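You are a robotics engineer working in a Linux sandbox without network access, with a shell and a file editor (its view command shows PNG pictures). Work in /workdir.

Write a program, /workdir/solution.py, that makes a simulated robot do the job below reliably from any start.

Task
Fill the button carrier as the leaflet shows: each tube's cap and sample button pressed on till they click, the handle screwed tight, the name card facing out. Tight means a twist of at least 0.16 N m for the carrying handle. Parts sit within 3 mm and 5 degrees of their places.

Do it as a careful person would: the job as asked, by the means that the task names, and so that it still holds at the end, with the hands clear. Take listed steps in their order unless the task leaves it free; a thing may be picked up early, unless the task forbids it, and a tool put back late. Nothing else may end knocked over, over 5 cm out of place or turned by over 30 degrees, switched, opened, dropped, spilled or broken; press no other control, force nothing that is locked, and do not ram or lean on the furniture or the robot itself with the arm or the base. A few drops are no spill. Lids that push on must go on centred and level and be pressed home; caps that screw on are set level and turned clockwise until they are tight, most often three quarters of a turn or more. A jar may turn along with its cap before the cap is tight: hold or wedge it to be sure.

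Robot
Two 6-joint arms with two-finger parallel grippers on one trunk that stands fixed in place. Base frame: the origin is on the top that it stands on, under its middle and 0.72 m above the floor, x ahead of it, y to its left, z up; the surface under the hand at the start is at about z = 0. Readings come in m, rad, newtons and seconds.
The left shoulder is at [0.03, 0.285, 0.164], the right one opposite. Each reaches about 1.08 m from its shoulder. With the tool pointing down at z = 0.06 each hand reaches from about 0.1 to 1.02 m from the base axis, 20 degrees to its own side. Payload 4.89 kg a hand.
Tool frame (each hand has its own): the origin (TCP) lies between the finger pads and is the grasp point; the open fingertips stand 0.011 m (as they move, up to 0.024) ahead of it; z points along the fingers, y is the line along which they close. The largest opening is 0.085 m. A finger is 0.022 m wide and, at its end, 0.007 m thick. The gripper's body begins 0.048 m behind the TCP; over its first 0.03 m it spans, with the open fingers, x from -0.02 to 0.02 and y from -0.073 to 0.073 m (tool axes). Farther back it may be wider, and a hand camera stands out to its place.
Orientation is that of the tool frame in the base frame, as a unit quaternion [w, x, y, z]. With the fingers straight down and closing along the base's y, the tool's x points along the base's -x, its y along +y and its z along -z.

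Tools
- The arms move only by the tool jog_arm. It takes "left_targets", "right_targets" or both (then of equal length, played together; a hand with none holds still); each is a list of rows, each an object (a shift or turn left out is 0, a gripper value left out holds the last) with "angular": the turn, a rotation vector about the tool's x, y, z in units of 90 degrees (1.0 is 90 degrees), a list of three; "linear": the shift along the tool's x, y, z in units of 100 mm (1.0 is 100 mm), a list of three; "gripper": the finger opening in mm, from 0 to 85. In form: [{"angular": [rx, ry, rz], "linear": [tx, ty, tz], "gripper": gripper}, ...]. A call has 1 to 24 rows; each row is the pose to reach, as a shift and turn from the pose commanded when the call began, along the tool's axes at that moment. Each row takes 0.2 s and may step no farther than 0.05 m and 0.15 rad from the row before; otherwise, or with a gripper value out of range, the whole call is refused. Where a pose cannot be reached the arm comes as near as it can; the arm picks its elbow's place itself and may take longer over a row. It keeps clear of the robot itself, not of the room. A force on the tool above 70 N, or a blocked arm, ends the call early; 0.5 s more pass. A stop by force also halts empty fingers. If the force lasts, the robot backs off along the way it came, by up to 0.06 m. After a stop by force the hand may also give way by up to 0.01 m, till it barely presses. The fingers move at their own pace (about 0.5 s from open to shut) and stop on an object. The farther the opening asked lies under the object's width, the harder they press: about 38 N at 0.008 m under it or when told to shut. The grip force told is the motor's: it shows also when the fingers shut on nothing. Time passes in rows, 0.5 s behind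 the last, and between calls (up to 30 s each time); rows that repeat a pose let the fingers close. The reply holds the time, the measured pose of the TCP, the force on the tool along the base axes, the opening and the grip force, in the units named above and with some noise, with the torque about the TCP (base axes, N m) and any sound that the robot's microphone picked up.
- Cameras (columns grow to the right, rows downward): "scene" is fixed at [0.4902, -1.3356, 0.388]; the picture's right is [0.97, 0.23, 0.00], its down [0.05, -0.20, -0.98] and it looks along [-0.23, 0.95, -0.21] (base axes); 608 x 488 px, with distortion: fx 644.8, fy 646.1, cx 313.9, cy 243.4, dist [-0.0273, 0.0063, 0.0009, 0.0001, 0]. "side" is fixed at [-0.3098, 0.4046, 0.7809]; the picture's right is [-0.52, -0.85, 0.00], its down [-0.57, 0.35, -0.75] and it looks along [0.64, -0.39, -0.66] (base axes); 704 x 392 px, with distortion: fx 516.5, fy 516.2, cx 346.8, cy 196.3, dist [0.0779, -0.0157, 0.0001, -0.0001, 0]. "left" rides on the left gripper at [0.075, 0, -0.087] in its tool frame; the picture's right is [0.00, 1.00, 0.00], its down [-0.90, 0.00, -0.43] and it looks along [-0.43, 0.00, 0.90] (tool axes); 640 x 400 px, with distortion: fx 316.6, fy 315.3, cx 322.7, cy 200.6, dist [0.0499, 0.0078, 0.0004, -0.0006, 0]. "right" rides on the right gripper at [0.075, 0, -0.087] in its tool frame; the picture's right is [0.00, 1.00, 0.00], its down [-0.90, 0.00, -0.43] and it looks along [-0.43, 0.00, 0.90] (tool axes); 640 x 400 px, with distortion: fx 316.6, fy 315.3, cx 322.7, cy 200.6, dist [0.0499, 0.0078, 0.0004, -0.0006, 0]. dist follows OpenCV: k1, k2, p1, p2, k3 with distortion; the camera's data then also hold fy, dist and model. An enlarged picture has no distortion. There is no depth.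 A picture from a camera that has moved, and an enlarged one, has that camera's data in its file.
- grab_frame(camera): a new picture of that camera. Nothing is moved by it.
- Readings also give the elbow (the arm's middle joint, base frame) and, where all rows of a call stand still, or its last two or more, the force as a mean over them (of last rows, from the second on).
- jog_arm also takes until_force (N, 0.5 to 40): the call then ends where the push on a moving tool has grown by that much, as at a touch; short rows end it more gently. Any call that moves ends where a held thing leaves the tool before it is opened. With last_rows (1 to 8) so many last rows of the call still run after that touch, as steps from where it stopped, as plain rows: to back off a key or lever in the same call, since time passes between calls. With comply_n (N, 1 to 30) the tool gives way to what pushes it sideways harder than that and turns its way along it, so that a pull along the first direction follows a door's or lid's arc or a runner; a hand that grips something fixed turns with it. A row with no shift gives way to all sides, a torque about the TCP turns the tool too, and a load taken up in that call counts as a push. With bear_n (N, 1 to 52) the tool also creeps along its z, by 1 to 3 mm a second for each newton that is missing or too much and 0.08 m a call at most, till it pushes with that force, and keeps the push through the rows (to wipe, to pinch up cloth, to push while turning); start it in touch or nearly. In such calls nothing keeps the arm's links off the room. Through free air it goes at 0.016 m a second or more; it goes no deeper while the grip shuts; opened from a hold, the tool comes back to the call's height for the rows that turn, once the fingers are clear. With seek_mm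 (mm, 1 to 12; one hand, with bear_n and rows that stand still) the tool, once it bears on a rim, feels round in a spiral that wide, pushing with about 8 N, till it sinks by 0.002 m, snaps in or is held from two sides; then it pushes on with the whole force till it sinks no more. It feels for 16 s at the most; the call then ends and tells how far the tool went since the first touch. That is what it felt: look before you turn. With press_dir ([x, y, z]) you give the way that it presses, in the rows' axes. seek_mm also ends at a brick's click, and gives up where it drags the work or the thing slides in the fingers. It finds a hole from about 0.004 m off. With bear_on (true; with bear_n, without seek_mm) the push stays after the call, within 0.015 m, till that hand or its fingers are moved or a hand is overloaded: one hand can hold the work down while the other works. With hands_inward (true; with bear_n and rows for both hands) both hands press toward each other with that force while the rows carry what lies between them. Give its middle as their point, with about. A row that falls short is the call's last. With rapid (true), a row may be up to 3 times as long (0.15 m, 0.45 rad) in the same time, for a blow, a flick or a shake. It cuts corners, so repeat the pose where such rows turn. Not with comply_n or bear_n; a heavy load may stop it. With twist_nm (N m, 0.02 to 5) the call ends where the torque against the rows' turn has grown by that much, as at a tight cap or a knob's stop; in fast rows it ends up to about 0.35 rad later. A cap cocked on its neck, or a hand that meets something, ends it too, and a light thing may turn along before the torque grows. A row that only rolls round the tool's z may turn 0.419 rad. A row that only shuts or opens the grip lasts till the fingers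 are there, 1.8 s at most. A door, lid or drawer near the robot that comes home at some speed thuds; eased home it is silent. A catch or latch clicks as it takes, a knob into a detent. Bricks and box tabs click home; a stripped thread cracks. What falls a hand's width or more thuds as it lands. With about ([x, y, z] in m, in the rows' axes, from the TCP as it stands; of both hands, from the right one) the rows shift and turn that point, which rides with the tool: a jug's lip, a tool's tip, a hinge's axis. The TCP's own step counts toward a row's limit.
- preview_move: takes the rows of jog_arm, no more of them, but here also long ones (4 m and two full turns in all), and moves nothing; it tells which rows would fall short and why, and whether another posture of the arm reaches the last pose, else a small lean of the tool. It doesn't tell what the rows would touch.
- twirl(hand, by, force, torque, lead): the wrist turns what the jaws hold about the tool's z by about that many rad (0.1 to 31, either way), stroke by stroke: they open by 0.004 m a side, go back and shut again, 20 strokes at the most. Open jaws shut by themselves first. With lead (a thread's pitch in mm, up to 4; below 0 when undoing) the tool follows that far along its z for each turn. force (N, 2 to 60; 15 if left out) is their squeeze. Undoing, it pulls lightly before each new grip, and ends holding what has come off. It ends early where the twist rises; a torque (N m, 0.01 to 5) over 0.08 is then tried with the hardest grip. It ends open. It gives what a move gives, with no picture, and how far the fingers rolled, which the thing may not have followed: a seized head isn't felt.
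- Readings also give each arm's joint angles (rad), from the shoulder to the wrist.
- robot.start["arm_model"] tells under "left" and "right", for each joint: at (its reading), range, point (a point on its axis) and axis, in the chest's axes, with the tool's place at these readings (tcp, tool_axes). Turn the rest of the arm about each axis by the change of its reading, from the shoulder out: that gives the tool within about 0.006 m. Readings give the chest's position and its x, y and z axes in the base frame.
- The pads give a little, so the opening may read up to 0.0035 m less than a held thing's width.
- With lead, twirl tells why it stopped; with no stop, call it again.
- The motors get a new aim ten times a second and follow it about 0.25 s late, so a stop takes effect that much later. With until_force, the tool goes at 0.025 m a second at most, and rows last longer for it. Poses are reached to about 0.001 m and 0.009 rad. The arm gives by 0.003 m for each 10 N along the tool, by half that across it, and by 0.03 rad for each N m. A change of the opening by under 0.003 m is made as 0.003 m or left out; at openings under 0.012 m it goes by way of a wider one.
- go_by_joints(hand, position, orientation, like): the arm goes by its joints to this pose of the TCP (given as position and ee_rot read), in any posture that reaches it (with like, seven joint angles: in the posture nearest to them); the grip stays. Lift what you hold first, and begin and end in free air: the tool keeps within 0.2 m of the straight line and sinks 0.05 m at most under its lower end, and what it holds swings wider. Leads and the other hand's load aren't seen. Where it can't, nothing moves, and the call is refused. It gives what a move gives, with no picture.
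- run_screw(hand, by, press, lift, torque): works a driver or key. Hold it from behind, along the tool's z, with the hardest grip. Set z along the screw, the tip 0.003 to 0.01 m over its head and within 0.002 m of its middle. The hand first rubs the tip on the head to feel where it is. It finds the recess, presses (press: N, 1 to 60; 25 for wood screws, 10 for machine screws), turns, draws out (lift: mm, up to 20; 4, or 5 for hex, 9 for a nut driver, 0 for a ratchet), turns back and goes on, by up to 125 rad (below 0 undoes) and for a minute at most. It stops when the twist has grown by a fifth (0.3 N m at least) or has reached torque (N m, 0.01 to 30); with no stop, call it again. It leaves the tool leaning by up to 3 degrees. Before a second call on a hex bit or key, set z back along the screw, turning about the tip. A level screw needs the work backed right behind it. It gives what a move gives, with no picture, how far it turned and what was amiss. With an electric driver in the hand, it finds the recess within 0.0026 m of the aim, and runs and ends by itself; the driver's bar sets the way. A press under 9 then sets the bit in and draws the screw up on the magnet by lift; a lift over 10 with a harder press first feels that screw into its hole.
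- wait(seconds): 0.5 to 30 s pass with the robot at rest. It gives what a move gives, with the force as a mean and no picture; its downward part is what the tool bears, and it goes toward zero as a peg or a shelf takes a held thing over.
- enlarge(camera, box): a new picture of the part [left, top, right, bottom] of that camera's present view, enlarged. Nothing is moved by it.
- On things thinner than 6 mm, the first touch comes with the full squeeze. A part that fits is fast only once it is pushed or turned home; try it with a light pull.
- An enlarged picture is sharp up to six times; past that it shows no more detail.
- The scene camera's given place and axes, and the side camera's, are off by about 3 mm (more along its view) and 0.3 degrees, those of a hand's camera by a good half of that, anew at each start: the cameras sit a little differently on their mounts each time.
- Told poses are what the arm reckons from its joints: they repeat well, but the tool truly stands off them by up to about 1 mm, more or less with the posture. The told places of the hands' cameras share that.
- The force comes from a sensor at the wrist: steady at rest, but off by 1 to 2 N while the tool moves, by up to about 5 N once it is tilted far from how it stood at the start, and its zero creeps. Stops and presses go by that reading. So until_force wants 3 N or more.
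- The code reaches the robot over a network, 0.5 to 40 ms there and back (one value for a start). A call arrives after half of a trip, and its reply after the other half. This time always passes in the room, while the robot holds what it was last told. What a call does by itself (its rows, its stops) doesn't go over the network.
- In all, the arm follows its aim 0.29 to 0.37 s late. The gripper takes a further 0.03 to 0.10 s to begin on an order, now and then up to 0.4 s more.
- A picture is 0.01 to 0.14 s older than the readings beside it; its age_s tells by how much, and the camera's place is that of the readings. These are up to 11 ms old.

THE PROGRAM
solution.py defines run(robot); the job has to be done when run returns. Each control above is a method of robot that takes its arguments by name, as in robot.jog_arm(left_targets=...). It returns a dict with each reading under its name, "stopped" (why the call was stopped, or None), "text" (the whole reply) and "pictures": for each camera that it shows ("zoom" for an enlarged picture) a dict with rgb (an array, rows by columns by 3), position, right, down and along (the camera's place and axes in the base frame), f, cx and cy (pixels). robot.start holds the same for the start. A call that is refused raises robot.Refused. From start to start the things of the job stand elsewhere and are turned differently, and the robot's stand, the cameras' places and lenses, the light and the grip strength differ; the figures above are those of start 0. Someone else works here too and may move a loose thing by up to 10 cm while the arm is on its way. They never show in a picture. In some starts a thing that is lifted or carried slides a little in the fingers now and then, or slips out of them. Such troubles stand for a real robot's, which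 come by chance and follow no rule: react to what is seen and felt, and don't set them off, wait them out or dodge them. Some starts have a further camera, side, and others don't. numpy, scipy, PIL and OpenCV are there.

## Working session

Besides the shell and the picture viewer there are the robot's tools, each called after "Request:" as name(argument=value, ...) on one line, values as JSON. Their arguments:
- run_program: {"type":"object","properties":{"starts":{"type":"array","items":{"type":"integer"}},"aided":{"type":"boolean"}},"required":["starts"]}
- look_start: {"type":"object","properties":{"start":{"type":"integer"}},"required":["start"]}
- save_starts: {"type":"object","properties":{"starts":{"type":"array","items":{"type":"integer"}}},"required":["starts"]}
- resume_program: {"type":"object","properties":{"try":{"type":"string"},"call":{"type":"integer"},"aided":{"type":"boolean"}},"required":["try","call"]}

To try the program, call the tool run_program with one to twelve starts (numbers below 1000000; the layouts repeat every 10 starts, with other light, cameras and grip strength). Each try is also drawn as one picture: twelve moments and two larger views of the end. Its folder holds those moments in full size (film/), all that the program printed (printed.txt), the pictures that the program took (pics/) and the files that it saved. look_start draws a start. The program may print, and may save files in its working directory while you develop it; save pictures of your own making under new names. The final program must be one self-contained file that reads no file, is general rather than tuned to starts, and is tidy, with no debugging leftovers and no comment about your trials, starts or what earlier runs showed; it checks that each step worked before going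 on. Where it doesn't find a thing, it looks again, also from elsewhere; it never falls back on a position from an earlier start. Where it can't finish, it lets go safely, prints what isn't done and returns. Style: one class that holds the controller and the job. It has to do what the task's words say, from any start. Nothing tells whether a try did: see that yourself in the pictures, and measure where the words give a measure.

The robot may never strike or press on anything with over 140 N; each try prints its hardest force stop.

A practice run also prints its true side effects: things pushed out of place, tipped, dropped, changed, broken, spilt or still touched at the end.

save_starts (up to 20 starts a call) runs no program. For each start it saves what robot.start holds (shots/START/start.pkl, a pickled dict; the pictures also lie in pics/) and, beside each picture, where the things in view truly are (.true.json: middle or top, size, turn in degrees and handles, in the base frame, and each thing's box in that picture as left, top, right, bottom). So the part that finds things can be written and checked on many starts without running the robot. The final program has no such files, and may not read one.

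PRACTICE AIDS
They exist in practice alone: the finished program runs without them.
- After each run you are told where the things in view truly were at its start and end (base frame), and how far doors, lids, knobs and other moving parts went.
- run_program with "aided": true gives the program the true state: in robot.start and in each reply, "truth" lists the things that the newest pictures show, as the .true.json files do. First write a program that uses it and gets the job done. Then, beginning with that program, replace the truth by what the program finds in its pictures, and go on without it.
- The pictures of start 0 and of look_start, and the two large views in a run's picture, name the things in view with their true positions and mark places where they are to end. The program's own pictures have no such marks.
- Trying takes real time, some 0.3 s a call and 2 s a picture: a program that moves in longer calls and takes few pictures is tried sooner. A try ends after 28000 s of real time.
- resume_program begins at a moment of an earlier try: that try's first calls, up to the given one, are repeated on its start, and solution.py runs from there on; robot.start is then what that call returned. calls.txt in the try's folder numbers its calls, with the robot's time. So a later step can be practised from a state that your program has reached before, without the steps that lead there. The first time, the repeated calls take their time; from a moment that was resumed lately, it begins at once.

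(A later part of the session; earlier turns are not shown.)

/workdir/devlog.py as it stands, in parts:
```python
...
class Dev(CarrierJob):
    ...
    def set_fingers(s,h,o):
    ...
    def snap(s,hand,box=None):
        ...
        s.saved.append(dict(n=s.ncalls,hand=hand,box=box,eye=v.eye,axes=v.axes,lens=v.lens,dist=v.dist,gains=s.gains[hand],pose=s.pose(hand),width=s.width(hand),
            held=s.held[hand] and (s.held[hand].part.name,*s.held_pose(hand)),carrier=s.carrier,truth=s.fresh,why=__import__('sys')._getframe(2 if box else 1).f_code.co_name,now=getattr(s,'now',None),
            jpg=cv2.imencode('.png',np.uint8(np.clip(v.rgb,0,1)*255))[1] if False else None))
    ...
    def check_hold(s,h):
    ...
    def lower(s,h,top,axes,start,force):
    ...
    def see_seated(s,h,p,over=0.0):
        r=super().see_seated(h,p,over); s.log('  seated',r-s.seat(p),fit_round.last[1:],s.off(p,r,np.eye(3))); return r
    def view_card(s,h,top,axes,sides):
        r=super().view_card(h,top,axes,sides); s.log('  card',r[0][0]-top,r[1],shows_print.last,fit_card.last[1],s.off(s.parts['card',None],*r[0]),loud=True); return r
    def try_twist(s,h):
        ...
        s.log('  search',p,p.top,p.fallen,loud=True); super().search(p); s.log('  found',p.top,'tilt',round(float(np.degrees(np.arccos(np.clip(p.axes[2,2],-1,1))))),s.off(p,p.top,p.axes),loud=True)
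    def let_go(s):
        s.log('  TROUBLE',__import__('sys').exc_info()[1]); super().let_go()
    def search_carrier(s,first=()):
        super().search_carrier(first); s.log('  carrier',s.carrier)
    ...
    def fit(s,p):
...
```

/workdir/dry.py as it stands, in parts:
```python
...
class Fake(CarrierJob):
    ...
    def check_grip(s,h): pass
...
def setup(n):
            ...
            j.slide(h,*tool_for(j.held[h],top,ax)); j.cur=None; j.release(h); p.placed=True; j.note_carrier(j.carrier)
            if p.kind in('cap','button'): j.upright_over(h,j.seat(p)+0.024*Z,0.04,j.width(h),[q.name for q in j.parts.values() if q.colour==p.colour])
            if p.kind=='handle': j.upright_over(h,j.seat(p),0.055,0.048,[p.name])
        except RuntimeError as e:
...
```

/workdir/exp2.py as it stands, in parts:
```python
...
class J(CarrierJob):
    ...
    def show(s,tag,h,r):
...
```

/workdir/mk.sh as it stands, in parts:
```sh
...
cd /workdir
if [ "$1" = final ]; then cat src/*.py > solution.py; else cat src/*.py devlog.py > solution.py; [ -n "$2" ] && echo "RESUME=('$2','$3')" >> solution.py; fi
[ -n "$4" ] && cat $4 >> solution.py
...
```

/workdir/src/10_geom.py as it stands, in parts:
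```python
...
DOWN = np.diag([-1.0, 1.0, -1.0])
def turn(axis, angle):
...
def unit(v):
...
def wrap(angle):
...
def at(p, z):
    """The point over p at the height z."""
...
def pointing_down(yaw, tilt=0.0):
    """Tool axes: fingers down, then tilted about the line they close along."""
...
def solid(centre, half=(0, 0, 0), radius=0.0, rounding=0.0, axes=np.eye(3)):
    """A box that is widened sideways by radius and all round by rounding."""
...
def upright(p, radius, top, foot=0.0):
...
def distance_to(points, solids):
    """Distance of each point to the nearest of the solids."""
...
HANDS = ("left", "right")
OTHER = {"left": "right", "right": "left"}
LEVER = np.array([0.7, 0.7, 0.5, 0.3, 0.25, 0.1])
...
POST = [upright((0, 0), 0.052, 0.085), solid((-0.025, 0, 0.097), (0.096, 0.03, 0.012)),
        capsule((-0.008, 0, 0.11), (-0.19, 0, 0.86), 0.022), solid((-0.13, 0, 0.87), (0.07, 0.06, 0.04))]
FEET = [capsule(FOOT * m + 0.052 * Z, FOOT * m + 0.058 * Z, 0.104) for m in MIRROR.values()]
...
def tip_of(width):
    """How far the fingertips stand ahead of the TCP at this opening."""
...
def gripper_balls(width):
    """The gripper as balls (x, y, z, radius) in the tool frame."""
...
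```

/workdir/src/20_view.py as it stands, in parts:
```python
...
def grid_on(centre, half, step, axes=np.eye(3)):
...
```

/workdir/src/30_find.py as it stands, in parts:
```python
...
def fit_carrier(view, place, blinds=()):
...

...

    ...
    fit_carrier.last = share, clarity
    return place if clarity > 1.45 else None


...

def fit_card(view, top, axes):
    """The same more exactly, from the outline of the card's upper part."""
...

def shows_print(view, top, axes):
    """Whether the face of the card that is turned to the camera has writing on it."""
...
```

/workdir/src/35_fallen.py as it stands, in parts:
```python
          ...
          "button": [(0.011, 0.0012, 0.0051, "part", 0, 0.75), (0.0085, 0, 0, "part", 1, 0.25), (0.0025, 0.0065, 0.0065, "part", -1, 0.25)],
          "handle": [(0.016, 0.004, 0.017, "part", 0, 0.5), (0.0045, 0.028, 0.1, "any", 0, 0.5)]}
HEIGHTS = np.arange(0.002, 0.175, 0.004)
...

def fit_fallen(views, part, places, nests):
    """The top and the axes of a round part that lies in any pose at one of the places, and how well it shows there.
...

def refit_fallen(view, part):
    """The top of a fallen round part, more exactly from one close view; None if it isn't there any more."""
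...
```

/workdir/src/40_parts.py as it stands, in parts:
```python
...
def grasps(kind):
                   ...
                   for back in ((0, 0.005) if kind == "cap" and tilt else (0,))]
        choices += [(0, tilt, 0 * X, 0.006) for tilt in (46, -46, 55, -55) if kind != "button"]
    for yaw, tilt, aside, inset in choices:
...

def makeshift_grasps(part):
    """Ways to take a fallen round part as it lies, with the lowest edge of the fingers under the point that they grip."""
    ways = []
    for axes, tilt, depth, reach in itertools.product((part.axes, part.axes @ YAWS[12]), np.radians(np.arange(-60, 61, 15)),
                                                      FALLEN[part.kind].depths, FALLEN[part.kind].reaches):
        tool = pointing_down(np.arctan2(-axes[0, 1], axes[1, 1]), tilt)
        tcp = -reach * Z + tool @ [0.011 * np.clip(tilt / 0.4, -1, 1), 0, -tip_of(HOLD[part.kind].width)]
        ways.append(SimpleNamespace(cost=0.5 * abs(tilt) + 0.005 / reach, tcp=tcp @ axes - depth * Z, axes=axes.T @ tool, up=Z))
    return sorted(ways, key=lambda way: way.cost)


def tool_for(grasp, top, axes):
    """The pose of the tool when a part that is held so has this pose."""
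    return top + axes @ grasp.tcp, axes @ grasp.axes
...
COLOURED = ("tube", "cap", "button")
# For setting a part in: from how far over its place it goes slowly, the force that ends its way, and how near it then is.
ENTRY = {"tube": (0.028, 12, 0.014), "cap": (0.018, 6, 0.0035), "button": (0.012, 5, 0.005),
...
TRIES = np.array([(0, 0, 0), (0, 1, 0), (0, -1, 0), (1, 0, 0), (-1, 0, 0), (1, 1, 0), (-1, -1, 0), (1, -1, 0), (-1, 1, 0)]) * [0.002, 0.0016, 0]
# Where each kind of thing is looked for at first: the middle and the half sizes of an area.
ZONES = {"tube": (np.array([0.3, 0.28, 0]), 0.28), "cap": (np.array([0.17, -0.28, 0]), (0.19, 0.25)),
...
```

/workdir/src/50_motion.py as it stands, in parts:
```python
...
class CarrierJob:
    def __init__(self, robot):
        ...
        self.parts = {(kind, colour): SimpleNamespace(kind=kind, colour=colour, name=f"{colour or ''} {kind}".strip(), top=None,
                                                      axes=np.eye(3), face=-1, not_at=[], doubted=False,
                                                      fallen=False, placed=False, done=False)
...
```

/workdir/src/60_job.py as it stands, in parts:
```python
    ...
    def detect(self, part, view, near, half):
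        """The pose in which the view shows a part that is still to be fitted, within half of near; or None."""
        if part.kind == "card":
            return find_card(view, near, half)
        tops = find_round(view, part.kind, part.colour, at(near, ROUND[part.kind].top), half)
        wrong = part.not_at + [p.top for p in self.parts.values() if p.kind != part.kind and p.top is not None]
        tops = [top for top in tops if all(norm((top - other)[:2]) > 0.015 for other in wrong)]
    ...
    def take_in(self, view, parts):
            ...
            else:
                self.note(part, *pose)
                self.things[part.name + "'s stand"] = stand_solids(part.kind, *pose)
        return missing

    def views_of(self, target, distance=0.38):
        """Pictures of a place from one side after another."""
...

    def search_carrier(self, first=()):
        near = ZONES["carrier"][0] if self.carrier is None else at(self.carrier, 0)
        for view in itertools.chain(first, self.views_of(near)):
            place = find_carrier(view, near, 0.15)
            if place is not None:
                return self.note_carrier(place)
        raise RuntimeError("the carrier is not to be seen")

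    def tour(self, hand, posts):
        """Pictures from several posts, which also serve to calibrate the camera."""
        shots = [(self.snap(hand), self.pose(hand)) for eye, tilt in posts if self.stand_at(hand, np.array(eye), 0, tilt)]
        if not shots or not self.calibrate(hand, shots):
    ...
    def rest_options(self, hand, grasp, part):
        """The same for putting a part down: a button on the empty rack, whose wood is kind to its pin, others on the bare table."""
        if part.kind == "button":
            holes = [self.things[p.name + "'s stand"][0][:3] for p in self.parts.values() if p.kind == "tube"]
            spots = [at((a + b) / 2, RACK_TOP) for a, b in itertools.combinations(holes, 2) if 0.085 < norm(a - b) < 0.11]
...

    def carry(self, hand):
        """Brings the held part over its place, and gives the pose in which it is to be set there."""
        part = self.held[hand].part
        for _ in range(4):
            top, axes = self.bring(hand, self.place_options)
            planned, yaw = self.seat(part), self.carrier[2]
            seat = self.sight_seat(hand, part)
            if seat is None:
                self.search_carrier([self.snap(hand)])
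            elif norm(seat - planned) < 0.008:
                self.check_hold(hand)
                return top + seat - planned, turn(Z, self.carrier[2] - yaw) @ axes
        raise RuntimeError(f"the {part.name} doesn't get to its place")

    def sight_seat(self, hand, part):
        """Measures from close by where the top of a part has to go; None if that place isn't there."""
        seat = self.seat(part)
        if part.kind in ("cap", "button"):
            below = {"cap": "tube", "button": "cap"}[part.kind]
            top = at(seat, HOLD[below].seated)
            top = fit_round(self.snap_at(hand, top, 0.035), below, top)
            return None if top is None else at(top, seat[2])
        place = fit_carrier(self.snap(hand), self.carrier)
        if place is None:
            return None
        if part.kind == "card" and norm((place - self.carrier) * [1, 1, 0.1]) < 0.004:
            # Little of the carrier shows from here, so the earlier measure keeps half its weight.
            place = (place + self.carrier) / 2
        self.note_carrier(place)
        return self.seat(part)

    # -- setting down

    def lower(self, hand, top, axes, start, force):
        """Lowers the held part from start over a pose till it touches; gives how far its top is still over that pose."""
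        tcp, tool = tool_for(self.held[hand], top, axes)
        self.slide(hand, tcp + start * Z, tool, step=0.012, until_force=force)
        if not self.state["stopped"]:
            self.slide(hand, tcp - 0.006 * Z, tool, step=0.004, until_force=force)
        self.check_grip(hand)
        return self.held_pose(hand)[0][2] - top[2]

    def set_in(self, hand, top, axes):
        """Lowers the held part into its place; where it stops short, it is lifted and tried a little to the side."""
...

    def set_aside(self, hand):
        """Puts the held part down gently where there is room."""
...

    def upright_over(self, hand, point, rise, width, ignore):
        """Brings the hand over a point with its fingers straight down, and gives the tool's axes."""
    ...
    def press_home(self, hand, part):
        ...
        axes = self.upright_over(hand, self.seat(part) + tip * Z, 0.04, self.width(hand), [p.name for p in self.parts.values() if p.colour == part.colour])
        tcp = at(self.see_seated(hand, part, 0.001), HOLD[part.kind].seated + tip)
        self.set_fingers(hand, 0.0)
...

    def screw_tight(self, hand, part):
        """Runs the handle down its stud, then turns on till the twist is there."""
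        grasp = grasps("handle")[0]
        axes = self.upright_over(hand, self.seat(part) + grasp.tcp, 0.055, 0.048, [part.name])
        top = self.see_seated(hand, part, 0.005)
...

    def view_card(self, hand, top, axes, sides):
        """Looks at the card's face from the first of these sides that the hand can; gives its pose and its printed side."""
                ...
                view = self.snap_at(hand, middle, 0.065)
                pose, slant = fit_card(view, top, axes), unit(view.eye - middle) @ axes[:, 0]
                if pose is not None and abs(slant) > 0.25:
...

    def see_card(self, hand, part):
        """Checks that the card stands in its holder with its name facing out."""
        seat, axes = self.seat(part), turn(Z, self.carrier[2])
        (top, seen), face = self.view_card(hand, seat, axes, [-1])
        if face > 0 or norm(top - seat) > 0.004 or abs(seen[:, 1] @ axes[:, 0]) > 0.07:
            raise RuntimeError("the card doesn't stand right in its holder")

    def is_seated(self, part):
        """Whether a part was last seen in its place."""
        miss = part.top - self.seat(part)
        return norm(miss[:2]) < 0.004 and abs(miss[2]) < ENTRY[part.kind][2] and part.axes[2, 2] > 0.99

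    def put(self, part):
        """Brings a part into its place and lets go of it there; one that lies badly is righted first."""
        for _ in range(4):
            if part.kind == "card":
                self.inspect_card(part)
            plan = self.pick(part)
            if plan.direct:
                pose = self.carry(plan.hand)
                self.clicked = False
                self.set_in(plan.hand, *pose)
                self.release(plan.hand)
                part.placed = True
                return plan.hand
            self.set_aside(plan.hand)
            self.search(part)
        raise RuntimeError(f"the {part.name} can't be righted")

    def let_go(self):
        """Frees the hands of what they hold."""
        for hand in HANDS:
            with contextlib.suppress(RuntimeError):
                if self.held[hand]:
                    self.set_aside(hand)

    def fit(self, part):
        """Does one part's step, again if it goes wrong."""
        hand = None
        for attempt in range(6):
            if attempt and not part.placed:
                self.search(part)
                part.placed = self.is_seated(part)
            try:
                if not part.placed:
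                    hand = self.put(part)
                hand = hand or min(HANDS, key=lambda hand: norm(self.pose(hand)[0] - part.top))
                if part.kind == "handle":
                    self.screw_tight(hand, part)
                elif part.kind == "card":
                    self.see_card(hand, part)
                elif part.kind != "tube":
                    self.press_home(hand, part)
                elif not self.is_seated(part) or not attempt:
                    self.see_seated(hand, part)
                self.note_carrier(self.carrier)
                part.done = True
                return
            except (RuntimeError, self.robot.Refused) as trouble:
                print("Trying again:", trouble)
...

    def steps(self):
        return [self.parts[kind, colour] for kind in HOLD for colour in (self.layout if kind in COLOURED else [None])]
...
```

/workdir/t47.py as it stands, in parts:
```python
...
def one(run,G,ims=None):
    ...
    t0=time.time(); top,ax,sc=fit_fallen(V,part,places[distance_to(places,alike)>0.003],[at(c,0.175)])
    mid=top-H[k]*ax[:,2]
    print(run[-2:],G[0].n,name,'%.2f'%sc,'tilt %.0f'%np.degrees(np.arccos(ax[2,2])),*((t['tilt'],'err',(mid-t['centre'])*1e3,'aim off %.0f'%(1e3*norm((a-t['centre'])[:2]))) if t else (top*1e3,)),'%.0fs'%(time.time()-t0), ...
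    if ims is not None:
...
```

```bash
cd /workdir; cp -r src src_v3; python3 - <<'E'
def sub(f,a,b):
    s=open(f).read(); assert s.count(a)==1,(f,a,s.count(a)); open(f,'w').write(s.replace(a,b))
def block(f,a,b,new):
    s=open(f).read(); i=s.index(a); k=s.index(b,i); open(f,'w').write(s[:i]+new+s[k:])
F='src/35_fallen.py'
sub(F,'''[(0.016, 0.004, 0.017, "part", 0, 0.5), (0.0045, 0.028, 0.1, "any", 0, 0.5)]}''',
'''[(0.0157, 0.0035, 0.0175, "part", 0, 0.7), (0.0045, 0.026, 0.092, "any", 0, 0.55), (0.007, 0.12, 0.021, "any", 0, 0.25)]}
# The tilts in degrees at which a part most often comes to rest.
RESTING = {"tube": (0, 90, 180), "cap": (0, 90, 180), "button": (0, 32, 90, 180), "handle": (0, 86)}''')
block(F,"def fit_fallen","def refit_fallen",'''def at_rest(ups, kind):
    """The nearest directions in which the top of a resting part faces."""
    tilts = np.radians(RESTING[kind])
    tilt = tilts[np.abs(np.arccos(np.clip(ups[:, 2:], -1, 1)) - tilts).argmin(1), None]
    return np.sin(tilt) * unit(ups * [1, 1, 0]) + np.cos(tilt) * Z


def fit_fallen(views, part, places, nests):
    """The top and the axes of a round part that lies in any pose at one of the places, and how well it shows there.

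    Nests are places of its top where it may have come to stand upright.
    """
    def rate(hearts, ups):
        return rate_poses(views, part, hearts, ups, gap) * (1 + 0.12 * (norm(at_rest(ups, part.kind) - ups, axis=1) < 1e-6))

    random, depth = np.random.default_rng(0), heart_depth(part.kind)
    lever = max(ROUND[part.kind].radius, ROUND[part.kind].height / 2.5)
    hearts = np.repeat(likely_hearts(views, part, places), 250, 0)
    ups = np.vstack([unit(random.normal(size=hearts.shape)), [Z] * len(nests)])
    hearts = np.vstack([hearts, np.array(nests) - depth * Z])
    for gap, count in ((0.006, 120), (0.003, 60), (0.0015, 30), (0.0008, 15), (0.0005, 10)):
        best = np.argsort(-rate(hearts, ups))[:count]
        hearts, ups = np.vstack([hearts[best]] * 2), np.vstack([ups[best], -ups[best]])
        score = rate(hearts, ups)
        for step in range(30):
            shift, lean = gap * random.normal(size=(2, 2 * count, 3)) * random.random((2, 2 * count, 1)) ** 2
            leaned = unit(ups + lean / lever)
            tried = hearts + shift, at_rest(leaned, part.kind) if step % 2 and gap < 0.003 else leaned
            rating = rate(*tried)
            better = rating > score
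            hearts[better], ups[better], score[better] = tried[0][better], tried[1][better], rating[better]
    heart, up = hearts[score.argmax()], ups[score.argmax()]
    return heart + depth * up, turn(Z, np.arctan2(up[1], up[0])) @ turn(Y, np.arccos(up[2])), score.max()


''')
F='src/30_find.py'
sub(F,"return place if clarity > 1.45 else None","return place if clarity > 1.55 else None")
block(F,"def fit_card","def shows_print",'''def fit_card(view, top, axes, free=(0, 1, 2)):
    """The same more exactly, from the outline of the card's upper part; it may shift along two of its axes and turn about the third."""
    half, plane = CARD_HALF * [1, 1, 0.7], axes[:, free]
    outline = box_silhouette((view.eye - top) @ axes + half[2] * Z, half)
    outline = outline[:, outline[0, :, 2] > 0.001 - half[2]]
    outline[0, :, 2] -= half[2]

    def pose(v):
        return top + plane @ at(v, 0), turn(plane[:, 2], v[2]) @ axes

    def scene(v):
        points, outward, tangent = outline @ pose(v)[1].T
        return [(view, (pose(v)[0] + points, outward, tangent))]

    v = np.zeros(3)
    for reach in (0.004, 0.012):
        v = v + best_shift(*scene(v)[0], white_edge, reach, plane)[0] @ plane
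        v, share = fit_outlines(scene, v, white_edge, (0.003, 0.0015, 0.0012))
    fit_card.last = v, share
    return pose(v) if share > 0.6 else None


''')
F='src/40_parts.py'
sub(F,'''for tilt in (46, -46, 55, -55) if kind != "button"]''','''for tilt in (46, -46, 55, -55) if kind == "handle"]''')
block(F,"def makeshift_grasps","def tool_for",'''def makeshift_grasps(part):
    """Ways to take a fallen round part as it lies, with the lowest edge of the fingers under the point that they grip."""
    ways, balls = [], gripper_balls(HOLD[part.kind].open)
    for axes, tilt, depth, reach in itertools.product((part.axes, part.axes @ YAWS[12]), np.radians(np.arange(-60, 61, 15)),
                                                      FALLEN[part.kind].depths, FALLEN[part.kind].reaches):
        tool = pointing_down(np.arctan2(-axes[0, 1], axes[1, 1]), tilt)
        tcp = tool @ [0.011 * np.clip(tilt / 0.4, -1, 1), 0, -tip_of(HOLD[part.kind].width)] - reach * Z - depth * axes[:, 2]
        if np.all(distance_to(tcp + balls[:, :3] @ tool.T, part_solids(part.kind, 0 * Z, axes)) > balls[:, 3] + 0.003):
            ways.append(SimpleNamespace(cost=0.5 * abs(tilt) + 0.005 / reach + 5 * depth, tcp=tcp @ axes, axes=axes.T @ tool, up=Z))
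    return sorted(ways, key=lambda way: way.cost)


''')
block(F,"# For setting a part in:","# Where each kind",'''# For setting a part in: from how far over its place it goes slowly, the force that ends its way, how near it then is,
# and at how many of the spots round its place it is tried.
ENTRY = {"tube": (0.028, 12, 0.014, 9), "cap": (0.018, 6, 0.0035, 9), "button": (0.012, 5, 0.005, 9),
         "handle": (0.02, 6, 0.009, 25), "card": (0.018, 3, 0.006, 9)}
TRIES = sorted(grid_on(np.zeros(3), 2, 1).reshape(-1, 3) * [0.002, 0.0016, 0], key=norm)
''')
F='src/50_motion.py'
sub(F,"axes=np.eye(3), face=-1, not_at=[], doubted=False,","axes=np.eye(3), home=None, face=-1, not_at=[], doubted=False,")
F='src/60_job.py'
sub(F,'''                self.things[part.name + "'s stand"] = stand_solids(part.kind, *pose)
''','''                part.home, self.things[part.name + "'s stand"] = pose, stand_solids(part.kind, *pose)
''')
block(F,"    def views_of","    def search_carrier",'''    def nearest_hands(self, point):
        return sorted(HANDS, key=lambda hand: norm(self.pose(hand)[0] - point) + bool(self.held[hand]))

    def views_of(self, target, distance=0.38):
        """Pictures of a place from one side after another."""
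        for facing, hand in itertools.product((-Z - 0.2 * X, -Z + 0.4 * Y, -Z - 0.4 * Y, -Z - 0.6 * X), self.nearest_hands(target)):
            if self.look_at(hand, target, distance, unit(facing)):
                yield self.snap(hand)

    def search(self, part):
        """Looks for a part round where it was last seen, and notes where its fellows are as well."""
        if not part.fallen:
            fellows = [p for p in self.parts.values()
                       if p.kind == part.kind and p.top is not None and not (p.placed or p.fallen or p is part)]
            for view in self.views_of(at(ZONES[part.kind][0] if part.top is None else part.top, 0.03)):
                self.take_in(view, fellows)
                if not self.take_in(view, [part]):
                    return
        if part.top is None or not (self.locate_card if part.kind == "card" else self.locate)(part):
            raise RuntimeError(f"the {part.name} is not to be seen")

    def close_views(self, part, point):
        """Enlarged pictures of where a part may lie, from three sides if there is room."""
        views, size = [], ROUND[part.kind].height
        for hand, axes in itertools.product(self.nearest_hands(point), YAWS[::8]):
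            if len(views) < 3 and self.look_at(hand, point, 0.25 + 0.55 * size, unit(0.65 * axes[:, 0] - Z), 0.015, [part.name]):
                view = self.snap_at(hand, point, 0.05 + 0.7 * size)
                views += [view] * all(norm(view.eye - other.eye) > 0.07 for other in views)
        return views

    def leads(self, part):
        """Points near which a fallen part may lie: under where it was last, then toward each unexplained patch of its colour."""
        yield at(part.top, 0.05)
        alike = [p.name for p in self.parts.values() if p.colour == part.colour and p is not part]
        known = [s for name in alike + ["leaflet"] + ["carrier"] * (part.kind == "handle") for s in self.things.get(name, [])] + FEET + POST
        known.append(solid(at(self.seat(self.parts["card", None]), 0.012), (0.007, 0.046, 0.012), axes=turn(Z, self.carrier[2])))
        for target in [at(part.top, 0.02)] * 3 + LOOKOUTS:
            for hand in self.nearest_hands(target):
                if self.look_at(hand, target, 0.42, unit(0.5 * turn(Z, 2 * np.pi * self.random.random()) @ X - Z)):
                    points = [ray[7] for ray in stray_rays(self.snap(hand), part)
                              if distance_to(ray, known).min() > 0.002 and distance_to(ray[0], [TABLE]) == 0]
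                    yield from sorted(points, key=lambda point: norm(point - part.top))[:2]
                    break

    def locate(self, part):
        """Finds a round part that has fallen, wherever and however it lies; False if it can't."""
        part.fallen, self.floor, tried = True, 0.13 + 0.4 * ROUND[part.kind].height, []
        taken = [s for p in self.parts.values() if p is not part for s in self.things.get(p.name, [])] + self.things["carrier"]
        try:
            for hand in HANDS:
                if self.pose(hand)[0][2] < self.floor + 0.03:
                    self.slide(hand, at(self.pose(hand)[0], self.floor + 0.03))
            for point in self.leads(part):
                if sum(norm((point - other)[:2]) < 0.03 for other in tried) > 1:
                    continue
                tried.append(point)
                for least in (0.25, 0.42):
                    views = self.close_views(part, point)
                    places = (grid_on(at(point, 0), 0.08, 0.004)[:, :, None] + HEIGHTS[:, None] * Z).reshape(-1, 3)
                    nests = [self.seat(part) + 0.003 * Z, part.home[0]]
                    top, axes, score = fit_fallen(views, part, places[distance_to(places, taken) > 0.003], nests) if len(views) > 2 else (point, DOWN, 0)
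                    self.located = top, axes, score, len(views)
                    point = top - heart_depth(part.kind) * axes[:, 2]
                    if score < least or distance_to(point, taken) == 0:
                        break
                else:
                    balls = part_balls(part.kind)
                    lowest = top[2] + (balls[:, :3] @ axes[2] - balls[:, 3]).min()
                    self.note(part, top - lowest * Z * (lowest < 0.003), axes)
                    return True
            return False
        finally:
            self.floor = 0.0

    def locate_card(self, part):
        """Sees whether the card has dropped into its holder or back into its stand."""
        part.fallen = False
        for pose, hand in itertools.product(((self.seat(part), turn(Z, self.carrier[2])), part.home), self.nearest_hands(part.top)):
            with contextlib.suppress(RuntimeError):
                self.note(part, *self.view_card(hand, *pose, (-1, 1))[0])
                return True
        return False

''')
block(F,"    def search_carrier","    def tour",'''    def search_carrier(self, first=()):
        near = ZONES["carrier"][0] if self.carrier is None else at(self.carrier, 0)
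        for view in itertools.chain(first, self.views_of(near)):
            place = find_carrier(view, near, 0.15)
            if place is not None:
                if self.carrier is not None:
                    place[2] = self.carrier[2] + wrap(2 * (place[2] - self.carrier[2])) / 2
                return self.note_carrier(place)
        raise RuntimeError("the carrier is not to be seen")

''')
block(F,"    def carry(","    # -- setting down",'''    def carry(self, hand):
        """Brings the held part over its place, and gives the pose in which it is to be set there."""
        part, searched = self.held[hand].part, False
        for _ in range(4):
            top, axes = self.bring(hand, self.place_options)
            planned, yaw = self.seat(part), self.carrier[2]
            seat = self.sight_seat(hand, part)
            if seat is None and not searched:
                self.search_carrier()
                searched = True
            elif seat is None or norm(seat - planned) < 0.008:
                self.check_hold(hand)
                return top + (0 if seat is None else seat - planned), turn(Z, self.carrier[2] - yaw) @ axes
        raise RuntimeError(f"the {part.name} doesn't get to its place")

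    def sight_seat(self, hand, part):
        """Measures from close by where the top of a part has to go; None if that place doesn't show."""
        seat = self.seat(part)
        if part.kind in ("cap", "button"):
            below = {"cap": "tube", "button": "cap"}[part.kind]
            top = at(seat, HOLD[below].seated)
            top = fit_round(self.snap_at(hand, top, 0.035), below, top)
            return None if top is None else at(top, seat[2])
        tcp, axes = self.pose(hand)
        blinds = [solid(tcp + axes @ ball[:3], rounding=ball[3]) for ball in gripper_balls(self.width(hand))]
        blinds += part_solids(part.kind, *self.held_pose(hand)) + [s for p in self.parts.values() for s in self.things.get(p.name, [])]
        place = fit_carrier(self.snap(hand), self.carrier, blinds)
        if place is None:
            return None
        if part.kind == "card" and norm((place - self.carrier) * [1, 1, 0.1]) < 0.004:
            # Little of the carrier shows from here, so the earlier measure keeps half its weight.
            place = (place + self.carrier) / 2
        self.note_carrier(place)
        return self.seat(part)

    def check_card(self, hand):
        """Has the other hand's camera see how far the card has slid and turned in the fingers."""
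        self.slide(hand, self.pose(hand)[0] + 0.08 * Z)
        self.check_grip(hand)
        part, grip, (top, axes) = self.held[hand].part, self.pose(hand)[0] + tip_of(0.0) * self.pose(hand)[1][:, 2], self.held_pose(hand)
        (seen, seen_axes), _ = self.view_card(OTHER[hand], top, axes, (1, -1), (1, 2, 0))
        turned = grip + seen_axes @ ((top - grip) @ axes)
        self.take_hold(hand, part, at(turned, seen[2]), seen_axes)

''')
block(F,"    def set_in(","    def set_aside",'''    def set_in(self, hand):
        """Lowers the held part into its place, a little to the side where it stops short; False if it doesn't go in."""
        top, axes = self.carry(hand)
        start, force, inside, count = ENTRY[self.held[hand].part.kind]
        for aside in TRIES[:count]:
            over = self.lower(hand, top + turn(Z, self.carrier[2]) @ aside, axes, start, force)
            if -0.004 < over < inside:
                return True
            start = max(over, inside) + 0.004
            self.slide(hand, self.pose(hand)[0] + (start - over) * Z)
        self.slide(hand, self.pose(hand)[0] + 0.02 * Z, step=0.012)
        return False

''')
block(F,"    def upright_over","        tcp = at(self.see_seated",'''    def upright_over(self, point, rise, width, ignore):
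        """Brings a hand over a point with its fingers straight down, and gives the hand and its axes."""
        grasp = SimpleNamespace(tcp=np.zeros(3), axes=DOWN)
        for hand in self.nearest_hands(point):
            q, cost = self.options(hand, grasp, [(point, axes) for axes in YAWS], (0 * Z, rise * Z), width, ignore)
            best = np.nan_to_num(cost + np.abs(q[-1] - self.joints(hand)) @ LEVER, nan=np.inf, posinf=np.inf).argmin()
            if cost[best] < np.inf and self.make_way(hand, q[-1:, best]) and self.go(hand, q[-1, best]):
                if abs(self.width(hand) - width) > 0.003:
                    self.set_fingers(hand, width)
                return hand, YAWS[best] @ DOWN
        raise RuntimeError("no hand has room over the carrier")

    def press_home(self, part):
        """Presses a cap or a button with the shut fingertips, harder and harder till it clicks."""
        tip, stack = tip_of(0.0), [p.name for p in self.parts.values() if p.colour == part.colour]
        hand, axes = self.upright_over(self.seat(part) + tip * Z, 0.04, HOLD[part.kind].loose, stack)
''')
sub(F,'''    def screw_tight(self, hand, part):''','''    def screw_tight(self, part):''')
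sub(F,'''        axes = self.upright_over(hand, self.seat(part) + grasp.tcp, 0.055, 0.048, [part.name])''','''        hand, axes = self.upright_over(self.seat(part) + grasp.tcp, 0.055, HOLD["handle"].open, [part.name])''')
sub(F,"def view_card(self, hand, top, axes, sides):","def view_card(self, hand, top, axes, sides, free=(0, 1, 2)):")
sub(F,"pose, slant = fit_card(view, top, axes), unit","pose, slant = fit_card(view, top, axes, free), unit")
sub(F,'''        self.note(part, *pose)

    def see_card''','''        self.note(part, *pose)
        part.home = pose

    def see_card''')
block(F,"    def put(","    def let_go",'''    def put(self, part):
        """Brings a part into its place and lets go of it there; one that lies badly is righted first."""
        for _ in range(4):
            if part.kind == "card":
                self.inspect_card(part)
            plan = self.pick(part)
            hand, self.clicked = plan.hand, False
            if not plan.direct:
                self.set_aside(hand)
                self.search(part)
                continue
            inside = self.set_in(hand)
            if not inside and part.kind == "card":
                self.check_card(hand)
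                inside = self.set_in(hand)
            if not inside:
                raise RuntimeError(f"the {part.name} doesn't go in")
            self.release(hand)
            part.placed = True
            if part.kind == "tube":
                self.see_seated(hand, part)
            elif part.kind == "card":
                self.see_card(hand, part)
            return
        raise RuntimeError(f"the {part.name} can't be righted")

''')
block(F,"    def fit(self","    def steps",'''    def fit(self, part):
        """Does one part's step, again if it goes wrong."""
        self.clicked = False
        for attempt in range(7):
            if attempt and not part.placed:
                self.search(part)
                part.placed = self.is_seated(part)
            try:
                if not part.placed:
                    self.put(part)
                if part.kind == "handle":
                    self.screw_tight(part)
                elif part.kind in ("cap", "button"):
                    self.press_home(part)
                self.note_carrier(self.carrier)
                part.done = True
                return
            except (RuntimeError, self.robot.Refused) as trouble:
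                print("Trying again:", trouble)
                self.let_go()
        raise RuntimeError(f"the {part.name} can't be fitted")

''')
block(F,"    def see_card","    def is_seated",'''    def see_card(self, hand, part):
        """Checks that the card stands in its holder with its name facing out."""
        seat, axes = self.seat(part), turn(Z, self.carrier[2])
        part.placed, part.fallen = False, True
        (top, seen), face = self.view_card(hand, seat, axes, [-1])
        if face > 0 or norm(top - seat) > 0.004 or abs(seen[:, 1] @ axes[:, 0]) > 0.07:
            raise RuntimeError("the card doesn't stand right in its holder")
        part.placed = True

''')
sub(F,'''        if part.kind == "button":
            holes = [self.things[p.name + "'s stand"][0][:3] for p in self.parts.values() if p.kind == "tube"]''','''        if part.kind == "card":
            return ([part.home], *self.options(hand, grasp, [part.home], (0 * Z, LIFT * Z), HOLD["card"].loose, [part.name, "card's stand"], -0.002))
        if part.kind == "button":
            holes = [p.home[0] for p in self.parts.values() if p.kind == "tube"]''')
sub('devlog.py',"def view_card(s,h,top,axes,sides):\n        r=super().view_card(h,top,axes,sides);","def view_card(s,h,top,axes,sides,*a):\n        r=super().view_card(h,top,axes,sides,*a);")
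sub('devlog.py',"held=s.held[hand] and","things=dict(s.things),held=s.held[hand] and")
sub('dry.py',"j.upright_over(h,j.seat(p)+0.024*Z,0.04,j.width(h),","j.upright_over(j.seat(p)+0.024*Z,0.04,j.width(h),")
sub('dry.py',"j.upright_over(h,j.seat(p),0.055","j.upright_over(j.seat(p),0.055")
sub('t47.py',"    mid=top-H[k]*ax[:,2]\n","    mid=top-H[k]*ax[:,2]; sc*=distance_to(top-heart_depth(k)*ax[:,2],alike)>0\n")
E
cat > t48.py <<'E'
from t47 import *
for r,G in groups(['029_start30','029_start31']):
    if G[0].now=='handle': one(r,G)
E
./mk.sh dev "" "" x_drop.py; python3 t48.py; python3 -c "
from dry import *
print(np.array(TRIES)[:10]*1e3)
for n in range(10): j=setup(n); print(n,np.round(j.carrier*1e3,1),np.round(fit_carrier.last,2))"
```

```text
30 1368 handle 0.53 tilt 0 [249.9 -34.6 176.2] 4s
30 1394 handle 0.30 tilt 131 [343.3  -0.3  80.8] 4s
30 1409 handle 0.00 tilt 86 [169.5  38.8  28.3] 4s
30 1420 handle 0.32 tilt 86 [ 328.1 -447.8  153.6] 4s
31 946 handle 0.35 tilt 161 [161.6  78.7  81.1] 4s
31 958 handle 0.42 tilt 86 [242.4 198.2  32. ] 4s
31 979 handle 0.42 tilt 86 [243.6 197.1  31.1] 4s
31 991 handle 0.00 tilt 139 [ 266.8 -109.5   19.9] 4s
31 1003 handle 0.39 tilt 86 [242.6 198.8  32.8] 4s
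31 1013 handle 0.43 tilt 170 [ 153.3 -110.5   23.4] 4s
31 1027 handle 0.43 tilt 86 [242.9 197.4  31.1] 4s
31 1036 handle 0.26 tilt 61 [-168.4  -70.1  181.3] 4s
31 1046 handle 0.49 tilt 86 [ 161.2 -120.    31.7] 4s
[[ 0.   0.   0. ]
 [ 0.  -1.6  0. ]
 [ 0.   1.6  0. ]
 [-2.   0.   0. ]
 [ 2.   0.   0. ]
 [-2.  -1.6  0. ]
 [-2.   1.6  0. ]
 [ 2.  -1.6  0. ]
 [ 2.   1.6  0. ]
 [ 0.  -3.2  0. ]]
0 [206.8 -25.6  -3.3] [0.5 1.7]
1 [210.5 -25.   -0.4] [0.5 1.8]
2 [209.5 -24.5   2.6] [0.6 2.1]
3 [208.6 -25.9  -0.3] [0.5 1.9]
4 [158.6  73.9   0.4] [0.5 2. ]
5 [209.7 -25.1   2.5] [0.5 1.9]
6 [210.5 -25.3   1.9] [0.5 1.9]
7 [209.2  24.    1.1] [0.5 2. ]
8 [160.1  74.4   1.6] [0.7 2.1]
9 [208.6 -26.1   1. ] [0.5 1.8]
```

```bash
cd /workdir && ls && wc -l src/*.py && cat mk.sh
```

```text
base0.py
bound.pkl
d1.txt
d2.txt
d8.py
dev.py
devlog.py
dry.py
dryc.py
exp1.py
exp2.py
exp3.py
exp_collect.py
fail4.pkl
fail5.pkl
fail8.pkl
holds.pkl
lg.sh
lib.py
meas.py
mk.sh
mont.py
old_carrier.py
pics
runs
rv.py
shots
solution.py
src
src_v1
src_v2
src_v3
start0
t1.py
t10.py
t11.py
t12.py
t13.py
t14.py
t15.py
t16.py
t17.py
t18.py
t19.py
t2.py
t20.py
t21.py
t22.py
t23.py
t24.py
t25.py
t26.py
t27.py
t28.py
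t29.py
t3.py
t30.py
t31.py
t32.py
t33.py
t34.py
t35.py
t36.py
t37.py
t38.py
t39.py
t4.py
t40.py
t41.py
t42.py
t43.py
t44.py
t45.py
t46.py
t47.py
t48.py
t49.py
t5.py
t50.py
t6.py
t7.py
t8.py
t9.py
v
x.py
x_drop.py
x_harness.py
   13 src/00_head.py
  218 src/10_geom.py
  241 src/20_view.py
  207 src/30_find.py
  107 src/35_fallen.py
  111 src/40_parts.py
  289 src/50_motion.py
  635 src/60_job.py
 1821 total
#!/bin/bash
# mk.sh dev [run part] | final
cd /workdir
if [ "$1" = final ]; then cat src/*.py > solution.py; else cat src/*.py devlog.py > solution.py; [ -n "$2" ] && echo "RESUME=('$2','$3')" >> solution.py; fi
[ -n "$4" ] && cat $4 >> solution.py
python3 -c "import solution"
```

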